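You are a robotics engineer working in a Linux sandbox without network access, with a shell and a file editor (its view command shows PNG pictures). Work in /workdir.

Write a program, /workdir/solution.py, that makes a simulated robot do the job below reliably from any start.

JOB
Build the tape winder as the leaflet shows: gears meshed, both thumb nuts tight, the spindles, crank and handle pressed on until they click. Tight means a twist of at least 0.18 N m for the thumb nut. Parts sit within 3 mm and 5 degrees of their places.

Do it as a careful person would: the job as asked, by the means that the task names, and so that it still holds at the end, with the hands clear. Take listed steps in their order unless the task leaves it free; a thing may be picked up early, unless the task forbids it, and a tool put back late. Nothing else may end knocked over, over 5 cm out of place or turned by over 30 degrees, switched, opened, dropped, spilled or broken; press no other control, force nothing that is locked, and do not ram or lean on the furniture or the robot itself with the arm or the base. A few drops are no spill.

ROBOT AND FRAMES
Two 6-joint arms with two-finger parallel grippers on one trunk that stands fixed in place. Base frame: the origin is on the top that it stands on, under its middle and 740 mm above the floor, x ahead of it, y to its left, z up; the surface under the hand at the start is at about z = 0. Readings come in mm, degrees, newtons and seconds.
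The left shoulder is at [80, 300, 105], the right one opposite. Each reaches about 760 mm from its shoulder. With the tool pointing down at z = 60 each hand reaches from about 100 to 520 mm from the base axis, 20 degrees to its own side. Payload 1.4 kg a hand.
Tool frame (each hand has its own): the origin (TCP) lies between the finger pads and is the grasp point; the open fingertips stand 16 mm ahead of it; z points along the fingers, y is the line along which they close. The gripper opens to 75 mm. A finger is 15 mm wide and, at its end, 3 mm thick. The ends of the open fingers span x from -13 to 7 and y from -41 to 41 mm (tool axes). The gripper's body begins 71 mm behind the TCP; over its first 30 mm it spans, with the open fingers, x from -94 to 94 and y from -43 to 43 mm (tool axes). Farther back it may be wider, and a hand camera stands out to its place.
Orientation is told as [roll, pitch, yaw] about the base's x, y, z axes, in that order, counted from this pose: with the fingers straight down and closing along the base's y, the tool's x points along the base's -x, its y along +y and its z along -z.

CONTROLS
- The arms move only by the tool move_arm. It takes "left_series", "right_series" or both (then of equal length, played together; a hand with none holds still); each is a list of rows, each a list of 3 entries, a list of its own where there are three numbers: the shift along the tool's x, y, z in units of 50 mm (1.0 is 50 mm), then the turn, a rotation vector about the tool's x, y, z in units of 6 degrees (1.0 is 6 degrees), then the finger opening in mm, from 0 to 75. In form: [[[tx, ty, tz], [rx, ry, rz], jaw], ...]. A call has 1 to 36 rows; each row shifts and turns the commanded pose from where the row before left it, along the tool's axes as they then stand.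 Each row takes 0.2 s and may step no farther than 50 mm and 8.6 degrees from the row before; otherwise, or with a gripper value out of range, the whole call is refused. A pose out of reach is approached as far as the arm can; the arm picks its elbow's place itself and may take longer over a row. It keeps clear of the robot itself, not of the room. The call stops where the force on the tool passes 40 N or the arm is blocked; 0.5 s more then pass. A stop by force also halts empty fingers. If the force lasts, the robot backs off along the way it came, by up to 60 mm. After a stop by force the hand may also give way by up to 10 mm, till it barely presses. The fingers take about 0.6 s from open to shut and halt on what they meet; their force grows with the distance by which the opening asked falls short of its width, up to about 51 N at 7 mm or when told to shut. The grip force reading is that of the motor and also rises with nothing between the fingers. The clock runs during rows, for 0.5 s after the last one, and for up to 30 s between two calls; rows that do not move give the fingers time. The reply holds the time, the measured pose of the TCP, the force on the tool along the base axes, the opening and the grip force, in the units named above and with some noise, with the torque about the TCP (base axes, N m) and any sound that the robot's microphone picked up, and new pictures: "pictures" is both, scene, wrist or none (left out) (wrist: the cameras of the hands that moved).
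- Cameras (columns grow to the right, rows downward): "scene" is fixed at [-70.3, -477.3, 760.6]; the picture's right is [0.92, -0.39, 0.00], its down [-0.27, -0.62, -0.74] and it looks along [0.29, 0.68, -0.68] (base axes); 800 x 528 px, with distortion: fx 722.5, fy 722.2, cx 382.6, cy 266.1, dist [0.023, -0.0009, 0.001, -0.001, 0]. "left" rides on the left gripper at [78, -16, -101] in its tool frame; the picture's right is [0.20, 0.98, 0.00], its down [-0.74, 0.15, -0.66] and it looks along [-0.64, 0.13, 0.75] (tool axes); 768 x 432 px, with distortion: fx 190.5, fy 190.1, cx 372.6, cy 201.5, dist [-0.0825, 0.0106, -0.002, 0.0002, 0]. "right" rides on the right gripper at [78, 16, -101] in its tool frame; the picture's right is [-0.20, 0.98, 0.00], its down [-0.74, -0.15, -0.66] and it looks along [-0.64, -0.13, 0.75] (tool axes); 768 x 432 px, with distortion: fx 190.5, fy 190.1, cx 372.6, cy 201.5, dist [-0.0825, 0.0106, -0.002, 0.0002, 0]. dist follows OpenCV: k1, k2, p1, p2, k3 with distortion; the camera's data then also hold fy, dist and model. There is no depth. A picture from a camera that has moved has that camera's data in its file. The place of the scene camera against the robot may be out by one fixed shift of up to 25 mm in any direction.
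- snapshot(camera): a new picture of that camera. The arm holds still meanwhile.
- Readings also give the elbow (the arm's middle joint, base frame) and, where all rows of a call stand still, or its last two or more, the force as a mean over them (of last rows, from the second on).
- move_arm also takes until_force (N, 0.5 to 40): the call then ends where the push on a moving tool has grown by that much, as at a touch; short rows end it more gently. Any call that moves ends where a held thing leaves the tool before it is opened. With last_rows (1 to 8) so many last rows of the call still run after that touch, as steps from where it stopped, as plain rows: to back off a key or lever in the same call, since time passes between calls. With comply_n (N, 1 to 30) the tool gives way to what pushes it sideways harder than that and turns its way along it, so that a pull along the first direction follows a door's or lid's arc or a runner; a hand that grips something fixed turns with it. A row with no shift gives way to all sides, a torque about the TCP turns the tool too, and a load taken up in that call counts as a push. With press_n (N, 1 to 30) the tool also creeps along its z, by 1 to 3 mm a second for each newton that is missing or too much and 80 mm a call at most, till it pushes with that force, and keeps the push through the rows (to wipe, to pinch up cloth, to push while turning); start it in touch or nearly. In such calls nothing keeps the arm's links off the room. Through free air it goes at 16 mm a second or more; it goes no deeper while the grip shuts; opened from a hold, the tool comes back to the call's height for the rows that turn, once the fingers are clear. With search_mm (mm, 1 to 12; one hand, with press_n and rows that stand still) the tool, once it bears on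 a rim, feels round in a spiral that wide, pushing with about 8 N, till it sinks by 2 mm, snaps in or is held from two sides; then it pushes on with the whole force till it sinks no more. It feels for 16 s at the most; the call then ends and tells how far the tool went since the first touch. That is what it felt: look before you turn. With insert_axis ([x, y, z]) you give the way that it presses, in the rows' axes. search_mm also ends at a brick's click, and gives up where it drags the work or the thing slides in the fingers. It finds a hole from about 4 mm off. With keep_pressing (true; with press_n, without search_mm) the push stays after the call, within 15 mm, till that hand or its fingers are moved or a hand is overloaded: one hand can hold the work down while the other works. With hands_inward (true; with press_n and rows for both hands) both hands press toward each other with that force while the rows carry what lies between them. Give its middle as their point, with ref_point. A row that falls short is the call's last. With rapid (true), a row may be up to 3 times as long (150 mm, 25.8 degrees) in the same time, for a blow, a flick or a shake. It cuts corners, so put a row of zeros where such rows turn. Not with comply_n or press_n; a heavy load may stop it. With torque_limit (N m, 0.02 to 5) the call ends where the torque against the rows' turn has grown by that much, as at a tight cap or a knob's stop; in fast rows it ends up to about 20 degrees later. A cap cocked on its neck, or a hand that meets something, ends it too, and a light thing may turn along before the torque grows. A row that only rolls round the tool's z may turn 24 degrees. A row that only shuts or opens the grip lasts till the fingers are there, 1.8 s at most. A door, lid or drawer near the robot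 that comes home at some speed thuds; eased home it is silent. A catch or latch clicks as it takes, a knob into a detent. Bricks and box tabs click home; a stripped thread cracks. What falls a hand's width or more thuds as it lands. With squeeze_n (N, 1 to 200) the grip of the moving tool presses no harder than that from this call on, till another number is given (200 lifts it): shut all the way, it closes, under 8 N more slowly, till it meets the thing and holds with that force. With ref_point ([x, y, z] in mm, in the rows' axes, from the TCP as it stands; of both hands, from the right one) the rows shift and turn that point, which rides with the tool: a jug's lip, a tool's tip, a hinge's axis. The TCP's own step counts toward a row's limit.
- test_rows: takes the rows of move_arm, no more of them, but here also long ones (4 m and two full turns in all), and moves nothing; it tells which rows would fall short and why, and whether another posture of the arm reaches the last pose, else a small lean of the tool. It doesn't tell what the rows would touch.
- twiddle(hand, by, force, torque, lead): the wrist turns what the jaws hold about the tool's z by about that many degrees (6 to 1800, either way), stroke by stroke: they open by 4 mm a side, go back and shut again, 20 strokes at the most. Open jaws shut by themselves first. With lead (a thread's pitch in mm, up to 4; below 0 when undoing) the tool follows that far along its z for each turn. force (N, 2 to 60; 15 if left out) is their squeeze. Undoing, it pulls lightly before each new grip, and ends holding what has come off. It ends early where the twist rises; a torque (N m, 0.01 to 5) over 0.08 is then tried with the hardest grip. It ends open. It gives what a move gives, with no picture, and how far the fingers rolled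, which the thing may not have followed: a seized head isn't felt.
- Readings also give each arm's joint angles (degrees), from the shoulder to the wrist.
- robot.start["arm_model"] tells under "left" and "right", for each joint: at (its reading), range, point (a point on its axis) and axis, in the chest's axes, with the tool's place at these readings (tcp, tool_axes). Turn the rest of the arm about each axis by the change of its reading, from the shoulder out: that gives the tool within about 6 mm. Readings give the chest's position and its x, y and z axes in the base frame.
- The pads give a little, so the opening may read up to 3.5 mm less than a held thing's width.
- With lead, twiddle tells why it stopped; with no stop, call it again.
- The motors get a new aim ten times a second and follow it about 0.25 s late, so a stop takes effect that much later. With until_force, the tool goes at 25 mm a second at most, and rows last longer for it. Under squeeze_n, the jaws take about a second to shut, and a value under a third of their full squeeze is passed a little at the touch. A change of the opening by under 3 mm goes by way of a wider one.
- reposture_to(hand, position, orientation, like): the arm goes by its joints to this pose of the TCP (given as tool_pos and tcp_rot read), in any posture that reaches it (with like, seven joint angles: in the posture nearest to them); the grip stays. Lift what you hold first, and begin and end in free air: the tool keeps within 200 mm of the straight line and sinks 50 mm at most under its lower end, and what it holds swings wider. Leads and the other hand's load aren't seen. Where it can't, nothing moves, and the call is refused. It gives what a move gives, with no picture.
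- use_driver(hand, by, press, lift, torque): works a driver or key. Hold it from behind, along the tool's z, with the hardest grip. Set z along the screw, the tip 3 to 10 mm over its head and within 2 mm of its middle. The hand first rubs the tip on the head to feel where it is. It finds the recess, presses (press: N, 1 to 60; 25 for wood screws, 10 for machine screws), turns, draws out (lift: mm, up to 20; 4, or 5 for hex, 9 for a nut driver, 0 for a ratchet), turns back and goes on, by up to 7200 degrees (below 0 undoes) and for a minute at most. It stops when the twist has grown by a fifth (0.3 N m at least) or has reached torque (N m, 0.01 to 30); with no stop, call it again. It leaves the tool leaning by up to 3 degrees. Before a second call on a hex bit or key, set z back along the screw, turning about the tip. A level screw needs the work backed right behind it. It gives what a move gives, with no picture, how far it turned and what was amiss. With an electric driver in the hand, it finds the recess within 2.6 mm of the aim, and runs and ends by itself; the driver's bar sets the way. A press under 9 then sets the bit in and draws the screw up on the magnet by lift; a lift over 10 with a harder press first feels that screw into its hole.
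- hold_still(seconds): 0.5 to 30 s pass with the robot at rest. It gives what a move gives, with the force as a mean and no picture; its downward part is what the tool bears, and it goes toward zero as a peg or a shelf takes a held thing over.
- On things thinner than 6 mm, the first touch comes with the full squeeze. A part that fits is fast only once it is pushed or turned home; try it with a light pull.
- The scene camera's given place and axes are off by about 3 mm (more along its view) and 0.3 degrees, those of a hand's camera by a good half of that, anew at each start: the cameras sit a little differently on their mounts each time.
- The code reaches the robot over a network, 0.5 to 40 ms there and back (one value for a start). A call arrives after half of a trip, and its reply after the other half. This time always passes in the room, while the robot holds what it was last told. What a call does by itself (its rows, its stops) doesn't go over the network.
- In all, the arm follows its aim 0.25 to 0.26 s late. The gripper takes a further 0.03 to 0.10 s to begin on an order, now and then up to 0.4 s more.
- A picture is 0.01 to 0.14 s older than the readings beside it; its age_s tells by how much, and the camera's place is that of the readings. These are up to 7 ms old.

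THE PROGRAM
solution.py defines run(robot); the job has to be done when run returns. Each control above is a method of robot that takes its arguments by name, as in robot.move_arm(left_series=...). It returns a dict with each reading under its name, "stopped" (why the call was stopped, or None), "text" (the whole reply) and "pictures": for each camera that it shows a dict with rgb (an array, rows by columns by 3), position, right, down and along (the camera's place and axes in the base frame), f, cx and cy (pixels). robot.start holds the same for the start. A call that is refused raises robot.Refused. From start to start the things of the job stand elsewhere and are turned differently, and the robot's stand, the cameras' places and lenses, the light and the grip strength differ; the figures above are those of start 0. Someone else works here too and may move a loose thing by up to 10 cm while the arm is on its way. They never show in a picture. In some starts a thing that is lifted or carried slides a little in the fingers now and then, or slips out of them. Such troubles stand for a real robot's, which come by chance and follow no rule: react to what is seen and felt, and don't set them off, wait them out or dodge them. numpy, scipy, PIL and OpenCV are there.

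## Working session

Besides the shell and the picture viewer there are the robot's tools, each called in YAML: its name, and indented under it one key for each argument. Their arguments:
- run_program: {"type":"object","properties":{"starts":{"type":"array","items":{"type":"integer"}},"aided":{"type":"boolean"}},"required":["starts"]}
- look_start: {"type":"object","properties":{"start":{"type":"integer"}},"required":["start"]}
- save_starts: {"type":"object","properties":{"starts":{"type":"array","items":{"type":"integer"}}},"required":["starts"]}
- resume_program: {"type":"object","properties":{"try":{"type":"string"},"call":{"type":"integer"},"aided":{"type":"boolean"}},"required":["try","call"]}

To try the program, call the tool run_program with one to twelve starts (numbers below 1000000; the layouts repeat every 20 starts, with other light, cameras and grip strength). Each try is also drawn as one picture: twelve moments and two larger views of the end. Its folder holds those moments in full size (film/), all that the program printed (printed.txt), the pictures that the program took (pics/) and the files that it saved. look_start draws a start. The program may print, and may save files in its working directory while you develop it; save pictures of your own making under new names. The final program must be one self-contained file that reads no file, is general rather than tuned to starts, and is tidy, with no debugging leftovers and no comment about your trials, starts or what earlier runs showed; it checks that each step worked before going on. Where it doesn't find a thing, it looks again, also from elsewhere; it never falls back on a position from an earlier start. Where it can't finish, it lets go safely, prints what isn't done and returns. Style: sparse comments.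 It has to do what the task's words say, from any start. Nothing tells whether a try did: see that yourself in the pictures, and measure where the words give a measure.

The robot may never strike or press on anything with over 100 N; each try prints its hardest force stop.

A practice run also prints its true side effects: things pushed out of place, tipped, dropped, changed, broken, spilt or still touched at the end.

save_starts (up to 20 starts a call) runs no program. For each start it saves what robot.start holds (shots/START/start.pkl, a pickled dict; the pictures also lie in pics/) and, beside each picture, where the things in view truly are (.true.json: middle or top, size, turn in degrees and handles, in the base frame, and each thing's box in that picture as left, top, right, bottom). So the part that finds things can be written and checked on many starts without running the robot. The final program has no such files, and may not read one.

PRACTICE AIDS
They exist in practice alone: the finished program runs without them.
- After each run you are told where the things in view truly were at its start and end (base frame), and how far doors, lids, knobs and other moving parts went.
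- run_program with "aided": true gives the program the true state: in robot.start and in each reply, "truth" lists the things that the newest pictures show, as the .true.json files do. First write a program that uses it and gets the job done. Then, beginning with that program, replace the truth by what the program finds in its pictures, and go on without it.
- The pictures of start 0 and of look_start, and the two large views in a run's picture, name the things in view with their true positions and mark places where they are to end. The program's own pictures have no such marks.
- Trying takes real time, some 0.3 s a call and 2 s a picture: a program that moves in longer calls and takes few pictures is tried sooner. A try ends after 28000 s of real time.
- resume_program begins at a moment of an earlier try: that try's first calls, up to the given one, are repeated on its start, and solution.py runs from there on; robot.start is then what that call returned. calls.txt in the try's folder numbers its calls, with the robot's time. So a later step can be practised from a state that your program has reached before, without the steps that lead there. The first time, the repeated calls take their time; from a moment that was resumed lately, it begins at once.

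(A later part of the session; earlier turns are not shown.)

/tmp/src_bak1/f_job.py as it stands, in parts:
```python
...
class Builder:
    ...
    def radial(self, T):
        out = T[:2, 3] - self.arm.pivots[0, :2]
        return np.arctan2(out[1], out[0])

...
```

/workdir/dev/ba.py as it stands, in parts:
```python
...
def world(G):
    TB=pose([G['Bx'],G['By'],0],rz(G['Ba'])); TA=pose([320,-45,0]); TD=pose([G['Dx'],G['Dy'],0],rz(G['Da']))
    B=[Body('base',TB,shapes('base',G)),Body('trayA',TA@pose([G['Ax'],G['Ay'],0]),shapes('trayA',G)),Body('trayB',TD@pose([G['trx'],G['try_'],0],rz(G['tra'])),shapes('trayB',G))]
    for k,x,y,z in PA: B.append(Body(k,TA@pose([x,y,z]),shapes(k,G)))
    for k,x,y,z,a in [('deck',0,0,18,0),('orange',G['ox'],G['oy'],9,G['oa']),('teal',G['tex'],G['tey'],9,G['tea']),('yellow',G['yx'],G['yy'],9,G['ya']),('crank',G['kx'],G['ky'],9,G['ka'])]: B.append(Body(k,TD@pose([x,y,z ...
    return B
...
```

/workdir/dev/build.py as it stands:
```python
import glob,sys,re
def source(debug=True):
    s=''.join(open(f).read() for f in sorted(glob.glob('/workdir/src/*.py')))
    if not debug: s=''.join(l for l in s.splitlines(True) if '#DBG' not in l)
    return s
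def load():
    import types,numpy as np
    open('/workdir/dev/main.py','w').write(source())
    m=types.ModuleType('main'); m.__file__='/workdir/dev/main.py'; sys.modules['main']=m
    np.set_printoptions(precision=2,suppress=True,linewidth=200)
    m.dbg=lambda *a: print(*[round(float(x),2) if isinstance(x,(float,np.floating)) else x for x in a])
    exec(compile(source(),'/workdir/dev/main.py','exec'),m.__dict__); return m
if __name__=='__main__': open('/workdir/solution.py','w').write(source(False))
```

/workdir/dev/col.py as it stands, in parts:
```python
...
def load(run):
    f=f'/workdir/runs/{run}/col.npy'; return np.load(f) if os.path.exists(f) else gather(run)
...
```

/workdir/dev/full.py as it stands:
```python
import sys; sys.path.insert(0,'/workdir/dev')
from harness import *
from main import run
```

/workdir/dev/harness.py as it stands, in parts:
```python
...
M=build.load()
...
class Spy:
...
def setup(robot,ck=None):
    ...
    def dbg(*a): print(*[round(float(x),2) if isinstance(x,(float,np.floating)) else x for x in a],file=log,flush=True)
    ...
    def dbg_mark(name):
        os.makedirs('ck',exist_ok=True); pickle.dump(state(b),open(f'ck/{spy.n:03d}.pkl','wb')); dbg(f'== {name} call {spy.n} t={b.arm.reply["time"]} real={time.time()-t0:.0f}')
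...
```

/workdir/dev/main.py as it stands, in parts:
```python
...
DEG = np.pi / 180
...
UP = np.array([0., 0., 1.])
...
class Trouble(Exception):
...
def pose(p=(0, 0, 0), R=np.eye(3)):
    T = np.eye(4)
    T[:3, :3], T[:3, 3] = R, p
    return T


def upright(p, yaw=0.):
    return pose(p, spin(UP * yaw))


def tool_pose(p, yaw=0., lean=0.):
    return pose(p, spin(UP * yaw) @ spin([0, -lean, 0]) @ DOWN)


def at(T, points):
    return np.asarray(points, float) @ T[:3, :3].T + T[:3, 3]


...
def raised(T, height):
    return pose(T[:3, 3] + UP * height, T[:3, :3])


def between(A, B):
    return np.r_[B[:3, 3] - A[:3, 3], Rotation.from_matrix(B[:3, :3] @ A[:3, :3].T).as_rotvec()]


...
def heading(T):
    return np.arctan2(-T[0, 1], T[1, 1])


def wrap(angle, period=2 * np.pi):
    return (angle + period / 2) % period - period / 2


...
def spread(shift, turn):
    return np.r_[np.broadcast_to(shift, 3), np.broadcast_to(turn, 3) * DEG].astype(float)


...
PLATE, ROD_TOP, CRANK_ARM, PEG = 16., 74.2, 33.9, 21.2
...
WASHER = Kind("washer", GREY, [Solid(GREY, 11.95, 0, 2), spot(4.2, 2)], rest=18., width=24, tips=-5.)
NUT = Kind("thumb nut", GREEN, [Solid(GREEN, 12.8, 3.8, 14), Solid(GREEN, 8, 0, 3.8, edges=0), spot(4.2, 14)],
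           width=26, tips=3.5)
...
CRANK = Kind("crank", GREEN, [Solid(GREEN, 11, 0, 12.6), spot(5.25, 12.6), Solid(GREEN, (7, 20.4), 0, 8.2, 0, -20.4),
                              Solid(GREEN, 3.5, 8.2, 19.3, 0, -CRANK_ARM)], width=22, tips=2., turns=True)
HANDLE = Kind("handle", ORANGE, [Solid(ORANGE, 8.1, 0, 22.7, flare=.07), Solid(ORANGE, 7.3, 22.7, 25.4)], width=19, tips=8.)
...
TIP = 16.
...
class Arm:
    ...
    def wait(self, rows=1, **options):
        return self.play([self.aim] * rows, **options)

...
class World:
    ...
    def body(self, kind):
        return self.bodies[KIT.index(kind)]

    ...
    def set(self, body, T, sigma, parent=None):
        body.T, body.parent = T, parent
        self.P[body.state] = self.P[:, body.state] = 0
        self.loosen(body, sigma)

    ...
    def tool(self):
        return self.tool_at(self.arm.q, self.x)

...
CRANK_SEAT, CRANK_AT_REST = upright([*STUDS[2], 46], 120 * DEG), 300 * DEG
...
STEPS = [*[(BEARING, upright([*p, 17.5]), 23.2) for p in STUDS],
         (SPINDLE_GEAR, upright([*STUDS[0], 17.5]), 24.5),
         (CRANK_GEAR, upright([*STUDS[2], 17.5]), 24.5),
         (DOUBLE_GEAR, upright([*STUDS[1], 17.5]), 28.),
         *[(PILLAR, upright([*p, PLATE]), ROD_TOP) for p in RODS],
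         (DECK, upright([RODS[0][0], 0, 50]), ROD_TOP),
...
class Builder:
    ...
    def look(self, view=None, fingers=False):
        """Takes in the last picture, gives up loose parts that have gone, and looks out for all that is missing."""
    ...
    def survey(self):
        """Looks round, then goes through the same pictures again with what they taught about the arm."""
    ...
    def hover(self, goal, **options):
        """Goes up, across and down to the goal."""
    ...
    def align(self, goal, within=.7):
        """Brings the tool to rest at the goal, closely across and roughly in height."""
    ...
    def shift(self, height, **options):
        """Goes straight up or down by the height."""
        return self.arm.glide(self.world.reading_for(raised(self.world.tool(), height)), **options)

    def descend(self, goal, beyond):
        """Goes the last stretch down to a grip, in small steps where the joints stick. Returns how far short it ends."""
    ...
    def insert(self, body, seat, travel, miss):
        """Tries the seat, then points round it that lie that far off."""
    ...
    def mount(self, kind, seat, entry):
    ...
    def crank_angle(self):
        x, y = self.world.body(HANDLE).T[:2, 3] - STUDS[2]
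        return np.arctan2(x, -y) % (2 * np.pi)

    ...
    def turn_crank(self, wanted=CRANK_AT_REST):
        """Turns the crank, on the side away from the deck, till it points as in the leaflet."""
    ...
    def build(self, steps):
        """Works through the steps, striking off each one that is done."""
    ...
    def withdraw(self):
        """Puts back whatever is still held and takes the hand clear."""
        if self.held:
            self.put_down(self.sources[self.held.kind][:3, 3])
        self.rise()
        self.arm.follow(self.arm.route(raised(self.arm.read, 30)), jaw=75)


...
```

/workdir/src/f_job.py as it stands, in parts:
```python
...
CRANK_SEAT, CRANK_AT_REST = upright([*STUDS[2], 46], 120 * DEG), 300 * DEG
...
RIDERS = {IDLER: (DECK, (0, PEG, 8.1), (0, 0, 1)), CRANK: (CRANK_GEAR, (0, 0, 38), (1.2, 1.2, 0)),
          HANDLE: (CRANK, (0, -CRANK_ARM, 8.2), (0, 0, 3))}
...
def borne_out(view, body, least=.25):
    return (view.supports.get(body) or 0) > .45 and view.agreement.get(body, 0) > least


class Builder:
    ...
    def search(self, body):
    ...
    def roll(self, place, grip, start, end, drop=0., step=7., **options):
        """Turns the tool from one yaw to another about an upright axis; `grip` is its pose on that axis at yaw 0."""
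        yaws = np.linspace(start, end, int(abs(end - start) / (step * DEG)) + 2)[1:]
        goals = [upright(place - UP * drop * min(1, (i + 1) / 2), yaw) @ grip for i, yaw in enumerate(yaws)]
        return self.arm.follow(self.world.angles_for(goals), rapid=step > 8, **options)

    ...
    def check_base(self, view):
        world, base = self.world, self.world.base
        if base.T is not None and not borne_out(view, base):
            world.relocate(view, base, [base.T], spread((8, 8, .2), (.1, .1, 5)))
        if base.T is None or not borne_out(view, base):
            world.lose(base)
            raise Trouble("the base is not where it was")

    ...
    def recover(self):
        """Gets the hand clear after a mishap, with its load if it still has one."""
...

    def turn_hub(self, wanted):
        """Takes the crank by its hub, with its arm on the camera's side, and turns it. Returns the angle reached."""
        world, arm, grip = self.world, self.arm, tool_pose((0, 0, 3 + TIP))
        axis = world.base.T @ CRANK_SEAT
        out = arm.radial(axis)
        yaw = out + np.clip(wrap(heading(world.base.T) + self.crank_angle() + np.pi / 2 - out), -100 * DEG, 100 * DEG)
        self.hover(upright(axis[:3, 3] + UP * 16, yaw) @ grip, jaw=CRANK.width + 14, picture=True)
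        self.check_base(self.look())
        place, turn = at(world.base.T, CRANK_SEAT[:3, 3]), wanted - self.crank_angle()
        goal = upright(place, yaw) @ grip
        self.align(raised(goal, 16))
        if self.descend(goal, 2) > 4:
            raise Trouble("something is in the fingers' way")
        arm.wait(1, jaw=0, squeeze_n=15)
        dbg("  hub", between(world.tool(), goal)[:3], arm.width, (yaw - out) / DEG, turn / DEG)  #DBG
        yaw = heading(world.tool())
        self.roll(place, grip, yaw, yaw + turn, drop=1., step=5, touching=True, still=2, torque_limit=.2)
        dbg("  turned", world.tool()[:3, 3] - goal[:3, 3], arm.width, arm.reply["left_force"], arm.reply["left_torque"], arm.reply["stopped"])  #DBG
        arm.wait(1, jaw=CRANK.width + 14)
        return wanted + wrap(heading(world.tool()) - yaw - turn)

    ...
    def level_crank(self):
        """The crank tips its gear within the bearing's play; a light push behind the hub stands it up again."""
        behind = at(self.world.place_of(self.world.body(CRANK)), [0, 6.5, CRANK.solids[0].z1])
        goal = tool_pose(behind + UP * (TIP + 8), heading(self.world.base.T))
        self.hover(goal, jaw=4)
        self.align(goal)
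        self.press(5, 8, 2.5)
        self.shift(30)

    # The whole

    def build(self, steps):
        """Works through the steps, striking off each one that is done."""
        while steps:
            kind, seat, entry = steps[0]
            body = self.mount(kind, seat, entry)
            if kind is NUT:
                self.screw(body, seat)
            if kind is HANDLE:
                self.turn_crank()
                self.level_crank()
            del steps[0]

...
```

```bash
cd /workdir; cat > /tmp/t.py <<'E'
import sys,glob,re
for run in sorted(glob.glob('runs/026_*')):
    L=open(run+'/log.txt').read().split('== placed handle')[1].split('\n'); out=''; 
    for l in L:
        if l.startswith('   truth'):
            d={t[0]:t for t in eval(l[9:])}
            h=d.get('crank handle'); g=d.get('crank gear')
            out+=f" {g[3] if g else '-'}"+(f"({h[1][0]:.0f},{h[1][1]:.0f})" if h and 0 else '')
        elif l.startswith('=='): out+=' ['+' '.join(l.split()[1:4] if 'rest' in l else l.split()[1:2])+']'+('\n   ' if 'watched' in l else '')
        elif l.startswith('crank off'): out+=f" <{float(l.split()[2]):.1f}>"
        elif l.startswith('  turned') and 'None' not in l: out+=' STOP'
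        elif l.startswith('  press'): out+=' P'
    print(run[-7:],'\n   ',out)
E
python3 /tmp/t.py; grep -h "  hub\|  turned" runs/026_start7[25]/log.txt | cut -c1-120 | head -24
```

```text
start62 
     <179.5> 1 3 <0.6> [rest 6.5 5] P 3 3 3 [watched]
    <-139.4> 3 1 <0.8> [back] <140.8> 1 3 <0.2> [rest 9 5] P 3 3 3 [watched]
    <-139.8> 3 3 <-0.2> [back] <139.8> 3 3 <-0.6> [rest 4 9] P 1 1 1 [watched]
    <-140.6> 1 2 <0.4> [back] <140.4> 2 3 <1.0> [rest 9 9] P 3 3 3 [watched]
    <-139.0> 3 3 <0.7> [back] <140.7> 3 3 <-0.7> [rest 12 5] P 2 2 2 [watched]
   
start66 
     <180.6> 1 3 <-0.1> [rest 6.5 5] P 2 2 2 [watched]
    <-140.2> 2 2 <-0.5> [back] <139.5> 2 2 <-0.5> [rest 9 5] P 2 2 2 [watched]
    <-140.5> 2 2 <-0.2> [back] <139.8> 2 3 <-0.1> [rest 4 9] P 3 3 3 [watched]
    <-140.1> 3 3 <-0.0> [back] <140.0> 3 3 <0.8> [rest 9 9] P 2 2 2 [watched]
    <-139.2> 2 2 <-0.7> [back] <139.3> 2 3 <0.0> [rest 12 5] P 3 3 3 [watched]
   
start72 
     <179.7> 1 3 <1.1> [rest 6.5 5] P 3 3 3 [watched]
    <-138.9> 3 4 <-1.2> [back] <138.8> 4 3 <-1.2> [rest 9 5] P 3 3 3 [watched]
    <-141.2> 3 3 <0.5> [back] <140.5> 3 3 <0.2> [rest 4 9] P 3 3 3 [watched]
    <-139.8> 3 3 <0.4> [back] <140.4> 3 2 <0.6> [rest 9 9] P 2 2 2 [watched]
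    <-139.4> 2 3 <-0.4> [back] <139.6> 3 3 <-0.9> [rest 12 5] P 3 3 3 [watched]
   
start75 
     <178.1> 1 2 <1.3> [rest 6.5 5] P 2 2 2 [watched]
    <-138.7> 2 2 <0.5> [back] <140.5> 2 3 <-0.5> [rest 9 5] P 3 3 3 [watched]
    <-140.5> 3 1 <-0.8> [back] <139.2> 1 3 <1.0> [rest 4 9] P 1 1 1 [watched]
    <-139.0> 1 1 <-0.7> [back] <139.3> 1 3 <0.6> [rest 9 9] P 3 3 3 [watched]
    <-139.4> 3 2 <-0.1> [back] <139.8> 2 3 <-0.5> [rest 12 5] P 3 3 3 [watched]
   
start79 
     <178.9> 1 3 <0.6> [rest 6.5 5] P 3 3 3 [watched]
    <-139.4> 3 3 <-0.8> [back] <139.2> 3 3 <0.8> [rest 9 5] P 3 3 3 [watched]
    <-139.2> 3 3 <-0.5> [back] <139.5> 3 2 <0.9> [rest 4 9] P 2 2 2 [watched]
    <-139.1> 2 3 <0.1> [back] <140.1> 3 3 <0.1> [rest 9 9] P 3 3 3 [watched]
    <-139.9> 3 3 <-0.5> [back] <139.5> 3 3 <0.6> [rest 12 5] P 2 2 2 [watched]
   
start80 
     <180.8> 1 3 <0.2> [rest 6.5 5] P 3 3 3 [watched]
    <-139.8> 3 2 <0.7> [back] <140.7> 2 3 <-0.2> [rest 9 5] P 1 1 1 [watched]
    <-140.2> 1 2 <0.3> [back] <140.3> 2 2 <-0.5> [rest 4 9] P 2 2 2 [watched]
    <-140.5> 2 2 <-0.3> [back] <139.7> 2 3 <0.4> [rest 9 9] P 3 3 3 [watched]
    <-139.6> 3 3 <-0.4> [back] <139.6> 3 3 <1.2> [rest 12 5] P 3 3 3 [watched]
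   
  hub [0.22 1.09 1.7 ] 21.0 -100.0 180.01
  turned [-0.21 -0.22  1.06] 21.0 [2.1, -1.9, 0.0] [-0.06, -0.02, -0.04] None
  hub [-1.01 -0.34  1.8 ] 20.6 67.47 -139.54
  turned [-0.71 -1.09 -1.61] 20.6 [1.8, -2.3, 0.0] [0.01, 0.05, 0.02] None
  hub [ 0.09 -0.13 -0.03] 20.2 -70.19 139.13
  turned [-0.87 -0.61  0.11] 20.2 [2.5, -2.4, 0.8] [0.0, 0.05, -0.08] None
  hub [-0.42  0.03  1.21] 20.4 69.88 -141.16
  turned [-0.41  0.16 -1.1 ] 20.4 [2.7, -1.9, 0.5] [0.0, 0.03, 0.08] None
  hub [-1.02  0.01  0.33] 20.7 -71.81 140.49
  turned [ 0.8   1.23 -0.06] 20.7 [1.5, -1.7, 1.0] [-0.03, 0.02, -0.06] None
  hub [-0.15 -0.84  0.89] 20.2 68.5 -140.03
  turned [ 0.76  0.22 -0.7 ] 20.2 [2.4, -1.8, 0.1] [-0.04, 0.01, 0.05] None
  hub [ 1.06 -1.03  1.9 ] 20.8 -71.77 140.78
  turned [ 0.65 -0.43 -0.7 ] 20.8 [2.1, -1.9, -0.3] [0.01, 0.02, -0.05] None
  hub [-0.02 -0.11  0.47] 20.6 68.13 -139.13
  turned [-0.38 -0.07 -0.58] 20.6 [1.3, -1.8, 1.1] [-0.02, -0.03, 0.08] None
  hub [0.49 0.42 1.22] 20.5 -70.95 139.62
  turned [ 0.78 -0.34 -0.47] 20.5 [2.5, -3.1, 1.2] [-0.03, 0.05, -0.05] None
  hub [-0.1  -1.65  1.1 ] 20.9 -100.0 178.47
  turned [-0.02 -0.48 -0.36] 20.9 [2.1, -3.0, 0.1] [0.03, 0.03, -0.07] None
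  hub [-0.56 -1.38 -0.16] 20.5 69.84 -139.2
  turned [-0.2   0.17  0.6 ] 20.5 [2.2, -2.5, 1.2] [0.02, 0.04, 0.06] None
  hub [ 0.13 -0.57  0.87] 20.2 -69.28 140.33
  turned [-0.44 -0.01 -0.12] 20.2 [1.0, -1.3, -0.9] [-0.05, -0.03, -0.05] None
```

```bash
cd /workdir; cat > solution.py <<'E'
import sys; sys.path.insert(0,'/workdir/dev')
from harness import *
from main import *
def watch(b):
    for t in (.5,15):
        b.robot.hold_still(seconds=t); b.arm.wait(1,picture=True)
def run(robot):
    b=setup(robot); b.survey(); b.sources[NUT]=upright([*np.mean([o.T[:2,3] for o in b.world.bodies if o.kind in (NUT,WASHER) and o.T is not None],0),9])
    b.build([STEPS[i] for i in (0,1,2,3,4,5,15)])
    b.mount(*STEPS[16]); w=b.world
    try:
        for k,(off,f) in enumerate(((0,0),(1,0),(0,1),(1,1),(2,1),(0.5,0))):
            if k: b.turn_crank(260*DEG); M.dbg_mark('back')
            b.turn_crank(); M.dbg_mark(f'rest {off} {f}')
            goal=w.base.T@upright(CRANK_SEAT[:3,3],b.crank_angle())@tool_pose((0,-CRANK_ARM+off,20+TIP))
            b.hover(raised(goal,20),jaw=HANDLE.width+14); b.align(raised(goal,20)); b.descend(goal,3)
            M.dbg('  pinch',between(w.tool(),goal)[:3])
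            if f: b.arm.wait(1,jaw=0,squeeze_n=8)
            else: b.arm.wait(2,jaw=HANDLE.width+.5)
            M.dbg('  width',b.arm.width)
            b.arm.wait(1,jaw=HANDLE.width+14); b.shift(35); b.arm.wait(1,jaw=60)
            watch(b); b.look(); M.dbg_mark('watched')
    except Trouble as e: print(e)
    b.withdraw()
E
```

```text
(no output)
```

run_program:
  starts: [75,72,79,81,82]
  aided: true

```text
start 75: the program ran to its end; ended at 799 s after 291 calls; force stops 0; side effects: none; picture: runs/027_start75/film.png
truly, at the start (base frame, mm): winder base middle [265.0, 187.0, 38.0], turned -97.0 degrees; ball bearing middle [239.0, 17.0, 19.0], turned -90.0 degrees; ball bearing middle [239.0, -45.0, 19.0], turned -90.0 degrees; ball bearing middle [239.0, -107.0, 19.0], turned -90.0 degrees; crank gear middle [252.0, 501.0, 28.0], turned -90.0 degrees; double gear middle [251.0, 381.0, 23.0], turned -90.0 degrees; spindle gear middle [324.0, 375.0, 32.0], turned -90.0 degrees; cassette deck middle [394.0, 439.0, 26.0], turned -90.0 degrees; pillar middle [401.0, 17.0, 26.0], turned -90.0 degrees; washer middle [293.0, 17.0, 19.0], turned -90.0 degrees; pillar middle [401.0, -45.0, 26.0], turned -90.0 degrees; washer middle [293.0, -45.0, 19.0], turned -90.0 degrees; thumb nut middle [347.0, 17.0, 16.0], turned -90.0 degrees; thumb nut middle [347.0, -45.0, 16.0], turned -90.0 degrees; drive spindle middle [293.0, -107.0, 20.0], turned -90.0 degrees; idler spindle middle [347.0, -107.0, 20.0], turned -90.0 degrees
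truly, at the end (base frame, mm): winder base middle [265.0, 187.0, 38.0], turned -97.0 degrees; crank gear middle [215.0, 129.0, 37.0], turned -9.0 degrees; double gear middle [253.0, 146.0, 32.0], turned -20.0 degrees; spindle gear middle [293.0, 161.0, 41.0], turned -40.0 degrees; cassette deck middle [394.0, 439.0, 26.0], turned -91.0 degrees; pillar middle [401.0, 17.0, 26.0], turned -90.0 degrees; washer middle [293.0, 17.0, 19.0], turned -90.0 degrees; pillar middle [401.0, -45.0, 26.0], turned -90.0 degrees; washer middle [293.0, -45.0, 19.0], turned -90.0 degrees; thumb nut middle [347.0, 17.0, 16.0], turned -90.0 degrees; thumb nut middle [347.0, -45.0, 16.0], turned -90.0 degrees; drive spindle middle [293.0, -107.0, 20.0], turned -90.0 degrees; idler spindle middle [347.0, -107.0, 20.0], turned -90.0 degrees; crank arm middle [201.0, 123.0, 56.0], turned -158.0 degrees; crank handle middle [183.0, 116.0, 68.0], turned 170.0 degrees; winder parts board middle [320.0, -45.0, 11.0], turned -90.0 degrees

start 72: the program ran to its end; ended at 941 s after 342 calls; force stops 0; side effects: none; picture: runs/027_start72/film.png
truly, at the start (base frame, mm): winder base middle [305.0, 200.0, 38.0], turned -90.0 degrees; ball bearing middle [239.0, 17.0, 19.0], turned -90.0 degrees; ball bearing middle [239.0, -45.0, 19.0], turned -90.0 degrees; ball bearing middle [239.0, -107.0, 19.0], turned -90.0 degrees; crank gear middle [248.0, 506.0, 28.0], turned -95.0 degrees; double gear middle [238.0, 387.0, 23.0], turned -95.0 degrees; spindle gear middle [310.0, 376.0, 32.0], turned -95.0 degrees; cassette deck middle [386.0, 435.0, 26.0], turned -95.0 degrees; pillar middle [401.0, 17.0, 26.0], turned -90.0 degrees; washer middle [293.0, 17.0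, 19.0], turned -90.0 degrees; pillar middle [401.0, -45.0, 26.0], turned -90.0 degrees; washer middle [293.0, -45.0, 19.0], turned -90.0 degrees; thumb nut middle [347.0, 17.0, 16.0], turned -90.0 degrees; thumb nut middle [347.0, -45.0, 16.0], turned -90.0 degrees; drive spindle middle [293.0, -107.0, 20.0], turned -90.0 degrees; idler spindle middle [347.0, -107.0, 20.0], turned -90.0 degrees
truly, at the end (base frame, mm): winder base middle [305.0, 200.0, 38.0], turned -90.0 degrees; crank gear middle [261.0, 136.0, 37.0], turned 0.0 degrees; double gear middle [298.0, 158.0, 32.0], turned -17.0 degrees; spindle gear middle [336.0, 178.0, 41.0], turned -48.0 degrees; cassette deck middle [386.0, 435.0, 26.0], turned -95.0 degrees; pillar middle [402.0, 17.0, 26.0], turned -90.0 degrees; washer middle [294.0, 17.0, 19.0], turned -90.0 degrees; pillar middle [402.0, -45.0, 26.0], turned -90.0 degrees; washer middle [294.0, -45.0, 19.0], turned -90.0 degrees; thumb nut middle [348.0, 17.0, 16.0], turned -90.0 degrees; thumb nut middle [348.0, -45.0, 16.0], turned -90.0 degrees; drive spindle middle [294.0, -106.0, 20.0], turned -90.0 degrees; idler spindle middle [348.0, -107.0, 20.0], turned -90.0 degrees; crank arm middle [247.0, 128.0, 56.0], turned -151.0 degrees; crank handle middle [230.0, 119.0, 67.0], turned 139.0 degrees; winder parts board middle [321.0, -45.0, 11.0], turned -90.0 degrees
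spindle gear: it is not where it was

start 79: the program ran to its end; ended at 837 s after 301 calls; force stops 0; side effects: none; picture: runs/027_start79/film.png
truly, at the start (base frame, mm): winder base middle [268.0, 190.0, 38.0], turned -91.0 degrees; ball bearing middle [239.0, 17.0, 19.0], turned -90.0 degrees; ball bearing middle [239.0, -45.0, 19.0], turned -90.0 degrees; ball bearing middle [239.0, -107.0, 19.0], turned -90.0 degrees; crank gear middle [232.0, 508.0, 28.0], turned -97.0 degrees; double gear middle [218.0, 389.0, 23.0], turned -97.0 degrees; spindle gear middle [290.0, 375.0, 32.0], turned -97.0 degrees; cassette deck middle [367.0, 432.0, 26.0], turned -97.0 degrees; pillar middle [401.0, 17.0, 26.0], turned -90.0 degrees; washer middle [293.0, 17.0, 19.0], turned -90.0 degrees; pillar middle [401.0, -45.0, 26.0], turned -90.0 degrees; washer middle [293.0, -45.0, 19.0], turned -90.0 degrees; thumb nut middle [347.0, 17.0, 16.0], turned -90.0 degrees; thumb nut middle [347.0, -45.0, 16.0], turned -90.0 degrees; drive spindle middle [293.0, -107.0, 20.0], turned -90.0 degrees; idler spindle middle [347.0, -107.0, 20.0], turned -90.0 degrees
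truly, at the end (base frame, mm): winder base middle [268.0, 190.0, 38.0], turned -91.0 degrees; crank gear middle [224.0, 126.0, 37.0], turned -20.0 degrees; double gear middle [261.0, 148.0, 32.0], turned -98.0 degrees; spindle gear middle [299.0, 168.0, 41.0], turned -55.0 degrees; cassette deck middle [367.0, 432.0, 26.0], turned -97.0 degrees; pillar middle [401.0, 18.0, 26.0], turned -90.0 degrees; washer middle [293.0, 18.0, 19.0], turned -90.0 degrees; pillar middle [401.0, -44.0, 26.0], turned -90.0 degrees; washer middle [293.0, -44.0, 19.0], turned -90.0 degrees; thumb nut middle [347.0, 18.0, 16.0], turned -90.0 degrees; thumb nut middle [347.0, -44.0, 16.0], turned -90.0 degrees; drive spindle middle [293.0, -106.0, 20.0], turned -90.0 degrees; idler spindle middle [347.0, -106.0, 20.0], turned -90.0 degrees; crank arm middle [210.0, 118.0, 56.0], turned -151.0 degrees; crank handle middle [193.0, 108.0, 67.0], turned 172.0 degrees; winder parts board middle [320.0, -44.0, 11.0], turned -90.0 degrees
bearing: it does not go on

start 81: the program ran to its end; ended at 805 s after 291 calls; force stops 0; side effects: none; picture: runs/027_start81/film.png
truly, at the start (base frame, mm): winder base middle [305.0, 200.0, 38.0], turned -90.0 degrees; ball bearing middle [239.0, 17.0, 19.0], turned -90.0 degrees; ball bearing middle [239.0, -45.0, 19.0], turned -90.0 degrees; ball bearing middle [239.0, -107.0, 19.0], turned -90.0 degrees; crank gear middle [258.0, 512.0, 28.0], turned -89.0 degrees; double gear middle [261.0, 392.0, 23.0], turned -89.0 degrees; spindle gear middle [334.0, 389.0, 32.0], turned -89.0 degrees; cassette deck middle [402.0, 456.0, 26.0], turned -89.0 degrees; pillar middle [401.0, 17.0, 26.0], turned -90.0 degrees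; washer middle [293.0, 17.0, 19.0], turned -90.0 degrees; pillar middle [401.0, -45.0, 26.0], turned -90.0 degrees; washer middle [293.0, -45.0, 19.0], turned -90.0 degrees; thumb nut middle [347.0, 17.0, 16.0], turned -90.0 degrees; thumb nut middle [347.0, -45.0, 16.0], turned -90.0 degrees; drive spindle middle [293.0, -107.0, 20.0], turned -90.0 degrees; idler spindle middle [347.0, -107.0, 20.0], turned -90.0 degrees
truly, at the end (base frame, mm): winder base middle [305.0, 200.0, 38.0], turned -90.0 degrees; crank gear middle [261.0, 136.0, 37.0], turned -13.0 degrees; double gear middle [299.0, 158.0, 32.0], turned -63.0 degrees; spindle gear middle [336.0, 178.0, 41.0], turned -61.0 degrees; cassette deck middle [402.0, 456.0, 26.0], turned -89.0 degrees; pillar middle [401.0, 17.0, 26.0], turned -90.0 degrees; washer middle [293.0, 17.0, 19.0], turned -90.0 degrees; pillar middle [401.0, -45.0, 26.0], turned -90.0 degrees; washer middle [293.0, -45.0, 19.0], turned -90.0 degrees; thumb nut middle [347.0, 17.0, 16.0], turned -90.0 degrees; thumb nut middle [347.0, -45.0, 16.0], turned -90.0 degrees; drive spindle middle [293.0, -107.0, 20.0], turned -90.0 degrees; idler spindle middle [347.0, -107.0, 20.0], turned -90.0 degrees; crank arm middle [247.0, 128.0, 56.0], turned -150.0 degrees; crank handle middle [230.0, 118.0, 67.0], turned 139.0 degrees; winder parts board middle [319.0, -45.0, 11.0], turned -90.0 degrees

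start 82: the program ran to its end; ended at 496 s after 180 calls; force stops 0; side effects: none; picture: runs/027_start82/film.png
truly, at the start (base frame, mm): winder base middle [305.0, 200.0, 38.0], turned -90.0 degrees; ball bearing middle [239.0, 17.0, 19.0], turned -90.0 degrees; ball bearing middle [239.0, -45.0, 19.0], turned -90.0 degrees; ball bearing middle [239.0, -107.0, 19.0], turned -90.0 degrees; crank gear middle [271.0, 506.0, 28.0], turned -89.0 degrees; double gear middle [273.0, 386.0, 23.0], turned -89.0 degrees; spindle gear middle [346.0, 383.0, 32.0], turned -89.0 degrees; cassette deck middle [415.0, 449.0, 26.0], turned -89.0 degrees; pillar middle [401.0, 17.0, 26.0], turned -90.0 degrees; washer middle [293.0, 17.0, 19.0], turned -90.0 degrees; pillar middle [401.0, -45.0, 26.0], turned -90.0 degrees; washer middle [293.0, -45.0, 19.0], turned -90.0 degrees; thumb nut middle [347.0, 17.0, 16.0], turned -90.0 degrees; thumb nut middle [347.0, -45.0, 16.0], turned -90.0 degrees; drive spindle middle [293.0, -107.0, 20.0], turned -90.0 degrees; idler spindle middle [347.0, -107.0, 20.0], turned -90.0 degrees
truly, at the end (base frame, mm): winder base middle [305.0, 200.0, 38.0], turned -90.0 degrees; crank gear middle [261.0, 137.0, 37.0], turned -119.0 degrees; double gear middle [299.0, 158.0, 32.0], turned -15.0 degrees; spindle gear middle [335.0, 180.0, 41.0], turned -149.0 degrees; cassette deck middle [415.0, 449.0, 26.0], turned -89.0 degrees; pillar middle [402.0, 18.0, 26.0], turned -91.0 degrees; washer middle [294.0, 19.0, 19.0], turned -90.0 degrees; pillar middle [401.0, -44.0, 26.0], turned -91.0 degrees; washer middle [293.0, -43.0, 19.0], turned -90.0 degrees; thumb nut middle [348.0, 18.0, 16.0], turned -90.0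 degrees; thumb nut middle [347.0, -44.0, 16.0], turned -91.0 degrees; drive spindle middle [293.0, -105.0, 20.0], turned -91.0 degrees; idler spindle middle [347.0, -106.0, 20.0], turned -91.0 degrees; crank arm middle [245.0, 140.0, 55.0], turned 171.0 degrees; crank handle middle [226.0, 143.0, 67.0], turned 139.0 degrees; winder parts board middle [320.0, -43.0, 11.0], turned -91.0 degrees
crank gear: it does not go on
the crank does not point as in the leaflet
```

```bash
cd /workdir; sed -i 's/026_/027_/' /tmp/t.py; python3 /tmp/t.py; awk '/== placed handle/{f=1} f' runs/027_start82/log.txt | sed -e "s/('//g; s/'//g" | cut -c1-330 | head -24; grep -h "pinch\|width" runs/027_start7[25]/log.txt | paste - - 
```

```text
start72 
     <179.3> 1 3 <1.2> [rest 0 0] 3 3 [watched]
    <-39.4> 3 3 <0.2> [back] <40.2> 3 3 <0.6> [rest 1 0] 3 3 [watched]
    <-39.6> 3 3 <1.7> 3 3 <0.3> [back] <40.4> 3 3 <-0.2> [rest 0 1] 3 3 [watched]
    <-40.2> 3 2 <0.3> [back] <40.3> 2 3 <0.2> [rest 1 1] 3 3 [watched]
    <-39.8> 3 3 <2.8> 3 3 <0.6> [back] <40.6> 3 3 <0.1> [rest 2 1] 3 3 [watched]
    <-40.0> 3 2 <1.8> 2 2 <0.1> [back] <40.1> 2 3 <0.7> [rest 0.5 0] 3 3 [watched]
   
start75 
     <178.9> 1 3 <2.1> 3 2 <-0.9> [rest 0 0] 3 3 [watched]
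    <-41.1> 3 2 <0.3> [back] <40.3> 2 2 <-0.3> [rest 1 0] 3 3 [watched]
    <-40.8> 3 3 <-0.1> [back] <39.9> 3 3 <-0.2> [rest 0 1] 3 3 [watched]
    <-40.4> 3 3 <0.7> [back] <40.7> 3 3 <0.7> [rest 1 1] 3 3 [watched]
    <-39.3> 3 2 <0.2> [back] <40.2> 2 2 <-0.1> [rest 2 1] 3 3 [watched]
    <-40.1> 3 2 <0.8> [back] <40.8> 2 3 <-1.2> [rest 0.5 0] 1 1 [watched]
   
start79 
     <179.4> 1 3 <0.4> [rest 0 0] 3 3 [watched]
    <-39.5> 3 3 <0.1> [back] <40.1> 3 3 <0.3> [rest 1 0] 3 3 [watched]
    <-39.9> 3 2 <0.1> [back] <40.1> 2 3 <0.3> [rest 0 1] 3 3 [watched]
    <-40.0> 3 3 <2.0> 3 3 <0.6> [back] <40.6> 3 1 <-0.4> [rest 1 1] 3 3 [watched]
    <-40.5> 3 3 <0.5> [back] <40.5> 3 2 <-0.2> [rest 2 1] 3 3 [watched]
    <-40.4> 3 2 <0.3> [back] <40.3> 2 3 <-1.1> [rest 0.5 0] 3 3 [watched]
   
start81 
     <179.4> 1 3 <1.5> [rest 0 0] 3 3 [watched]
    <-39.1> 3 2 <-0.4> [back] <39.6> 2 3 <1.5> [rest 1 0] 3 3 [watched]
    <-38.7> 3 3 <-0.2> [back] <39.8> 3 3 <1.7> 3 3 <1.3> [rest 0 1] 3 3 [watched]
    <-39.0> 3 3 <0.1> [back] <40.1> 3 3 <0.5> [rest 1 1] 3 3 [watched]
    <-39.8> 3 2 <1.1> [back] <41.1> 2 3 <-0.8> [rest 2 1] 3 3 [watched]
    <-40.7> 3 2 <1.6> [back] <41.6> 2 3 <0.2> [rest 0.5 0] 3 3 [watched]
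   
start82 
     <178.2> 1 3 <-0.6> [rest 0 0] 3 3 [watched]
    <-40.7> 3 3
== placed handle call 143 t=391.1 real=438
crank off 178.22 178.91 [-13.57 -45.15  53.59]
   truth [crank gear, [261.0, 137.0, 37.0], 102.0, 1), double gear, [298.0, 158.0, 32.0], -141.0, 0), spindle gear, [335.0, 179.0, 41.0], -174.0, 0)]
   pic144 nu [-0.73 -0.79  0.19] idler15:0.5/1.0
  align [2.37 1.62 2.69] [-0.16 -0.44  0.54]
  align [-0.33 -1.58 -0.91] [ 0.04 -0.04  0.03]
  align [ 0.67  0.52 -0.41] [-0.12 -0.16 -0.16]
  at grip [ 0.6   0.89 -1.59]
  at grip [0.44 0.1  0.09]
  hub [ 0.26 -0.03  2.26] 20.8 -100.0 177.71
  turned [0.07 0.44 0.11] 20.7 [1.3, -2.5, -0.4] [0.01, 0.05, -0.03] None
   truth [crank gear, [261.0, 136.0, 37.0], -79.0, 3), double gear, [297.0, 158.0, 32.0], -70.0, 0), spindle gear, [336.0, 178.0, 41.0], -75.0, 0)]
   pic153 nu [-0.25 -0.46 -0.03] spind2:0.4/0.0 idler15:0.2/0.0
crank off -0.61 -0.06 [-73.66 -81.54  54.2 ]
== rest 0 0 call 153 t=422.5 real=477
  align [ 1.19  0.32 -0.53] [-0.16 -0.22 -0.06]
  align [ 1.09 -1.58  2.07] [-0.21 -0.13 -0.08]
  align [-1.51  0.32  0.17] [-0.04 -0.03  0.02]
  align [-1.11  0.62 -3.23] [0.38 0.44 0.1 ]
  align [ 0.29 -1.58  2.77] [-0.2  -0.35 -0.05]
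  at grip [0.59 0.5  0.29]
  pinch [0.59 0.5  0.29]
  width 19.1
   truth [crank gear, [261.0, 136.0, 37.0], -79.0, 3), double gear, [297.0, 158.0, 32.0], -70.0, 0), spindle gear, [336.0, 178.0, 41.0], -75.0, 0)]
  pinch [ 0.44 -0.67  0.29]	  width 19.4
  pinch [ 0.89 -0.84  1.16]	  width 21.4
  pinch [-0.92 -0.02 -0.72]	  width 17.7
  pinch [-0.62  0.95  0.43]	  width 18.0
  pinch [-0.32 -0.59 -0.61]	  width 18.2
  pinch [ 0.54 -1.05 -0.64]	  width 21.3
  pinch [ 0.07 -0.78  0.79]	  width 21.5
  pinch [0.36 0.37 0.02]	  width 20.5
  pinch [-0.62  0.59 -0.03]	  width 17.7
  pinch [-0.39  0.47 -0.27]	  width 17.9
  pinch [ 0.13 -0.38 -0.74]	  width 17.9
  pinch [-0.01 -0.67 -0.68]	  width 20.8
```

```bash
cd /workdir; awk '/== placed handle/{f=1} f' runs/027_start82/log.txt | sed -e "s/('//g; s/'//g" | grep -v "truth\|align" | cut -c1-230 | tail -12; ls runs/027_start82/ov | tail -3; python3 dev/ovs.py 027_start82:$(ls runs/027_start82/ov | tail -2 | sed 's/.jpg//' | paste -sd,) -b 250,80,510,270 -z 3 -c 2
```

```text
  pinch [0.59 0.5  0.29]
  width 19.1
   pic168 nu [-0.34 -0.17 -0.09] idler15:0.5/0.8
== watched call 168 t=466.9 real=505
crank off -40.72 -40.67 [-73.79 -81.69  54.26]
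   pic169 nu [-0.1  -0.16  0.21] spind2:0.3/0.0
  at grip [-0.13 -0.26 -3.5 ]
  at grip [ 0.05 -0.02 -1.51]
  at grip [-0.15  0.06  0.43]
  hub [-0.23 -0.12  0.53] 20.8 74.05 -41.0
  turned [-0.04 -0.31 -0.68] 20.8 [-2.0, 2.2, 0.3] [0.0, 0.0, 0.07] None
   pic178 nu [ 0.29 -0.24 -0.22] handl17:0.3/0.0
168.jpg
169.jpg
178.jpg
```

View /tmp/m.png

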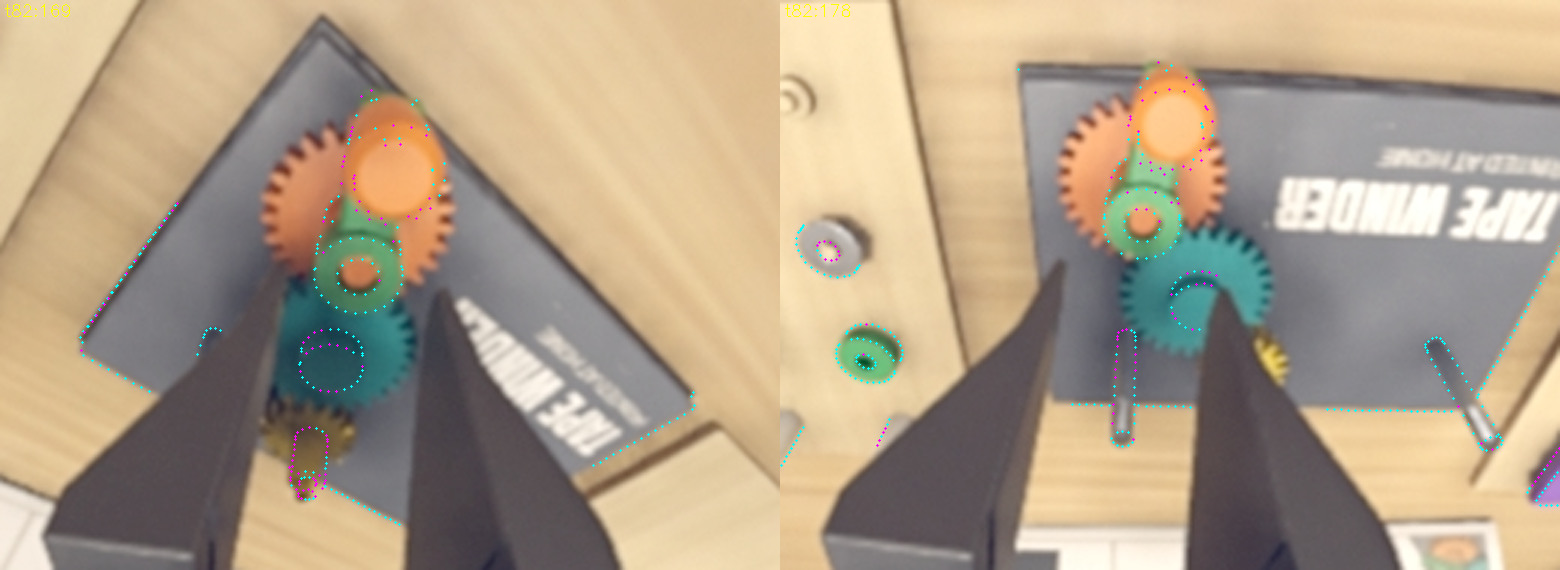

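```bash
cd /workdir; python3 - <<'E'
import sys; sys.path.insert(0,'dev'); from ed import sub
s=open('src/f_job.py').read()
a=s.index('    def turn_hub(self, wanted):'); b=s.index('    # The whole')
new='''    def turn_hub(self):
        """Takes the crank by its hub, with its arm on the camera's side, and turns it. Returns the angle reached."""
        world, arm, grip = self.world, self.arm, tool_pose((0, 0, 3 + TIP))
        axis = world.base.T @ CRANK_SEAT
        out = arm.radial(axis)
        yaw = out + np.clip(wrap(heading(world.base.T) + self.crank_angle() + np.pi / 2 - out), -100 * DEG, 100 * DEG)
        self.hover(upright(axis[:3, 3] + UP * 16, yaw) @ grip, jaw=CRANK.width + 14, picture=True)
        self.check_base(self.look())
        place, turn = at(world.base.T, CRANK_SEAT[:3, 3]), CRANK_AT_REST - self.crank_angle()
        goal = upright(place, yaw) @ grip
        self.align(raised(goal, 16))
        if self.descend(goal, 2) > 4:
            raise Trouble("something is in the fingers' way")
        arm.wait(1, jaw=0, squeeze_n=15)
        dbg("  hub", between(world.tool(), goal)[:3], arm.width, (yaw - out) / DEG, turn / DEG)  #DBG
        if abs(arm.width + 1 - CRANK.width) > 3.5:
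            raise Trouble("the fingers missed it")
        yaw = heading(world.tool())
        self.roll(place, grip, yaw, yaw + turn, drop=1., step=5, touching=True, still=2, torque_limit=.2)
        dbg("  turned", world.tool()[:3, 3] - goal[:3, 3], arm.width, arm.reply["left_force"], arm.reply["left_torque"], arm.reply["stopped"])  #DBG
        arm.wait(1, jaw=CRANK.width + 14)
        return CRANK_AT_REST + wrap(heading(world.tool()) - yaw - turn)

    def turn_crank(self):
        """Turns the crank, on the side away from the deck, till it is seen to point as in the leaflet."""
        world, crank, handle = self.world, self.world.body(CRANK), self.world.body(HANDLE)
        for attempt in range(6):
            try:
                if world.base.T is None:
                    self.search(world.base)
                turned = upright(CRANK_SEAT[:3, 3], self.turn_hub())
                world.set(crank, turned, spread((.3, .3, .5), (1.5, 1.5, 3)), world.base)
                world.set(handle, turned @ pose(RIDERS[HANDLE][1]), spread((2, 2, .7), (1.5, 1.5, 0)), world.base)
                self.shift(45, still=2, picture=True)
                view = self.look()
                dbg("crank off", (CRANK_AT_REST - self.crank_angle()) / DEG, wrap(CRANK_AT_REST - heading(crank.T)) / DEG, handle.T[:3, 3])  #DBG
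                seen = borne_out(view, handle, .15) or borne_out(view, crank)
                if seen and abs(CRANK_AT_REST - self.crank_angle()) < (1.4 + .3 * attempt) * DEG:
                    return
            except Trouble as why:
                print(f"crank: {why}")
                dbg("TROUBLE", "turn", why)  #DBG
                self.recover()
        raise Trouble("the crank does not point as in the leaflet")

'''
open('src/f_job.py','w').write(s[:a]+new+s[b:])
sub('f','''                self.turn_crank()
                self.level_crank()
''','''                self.turn_crank()
''')
E
cp dev/full.py solution.py; python3 -c "
import sys; sys.path.insert(0,'dev'); import build; build.load()"
```

```text
(no output)
```

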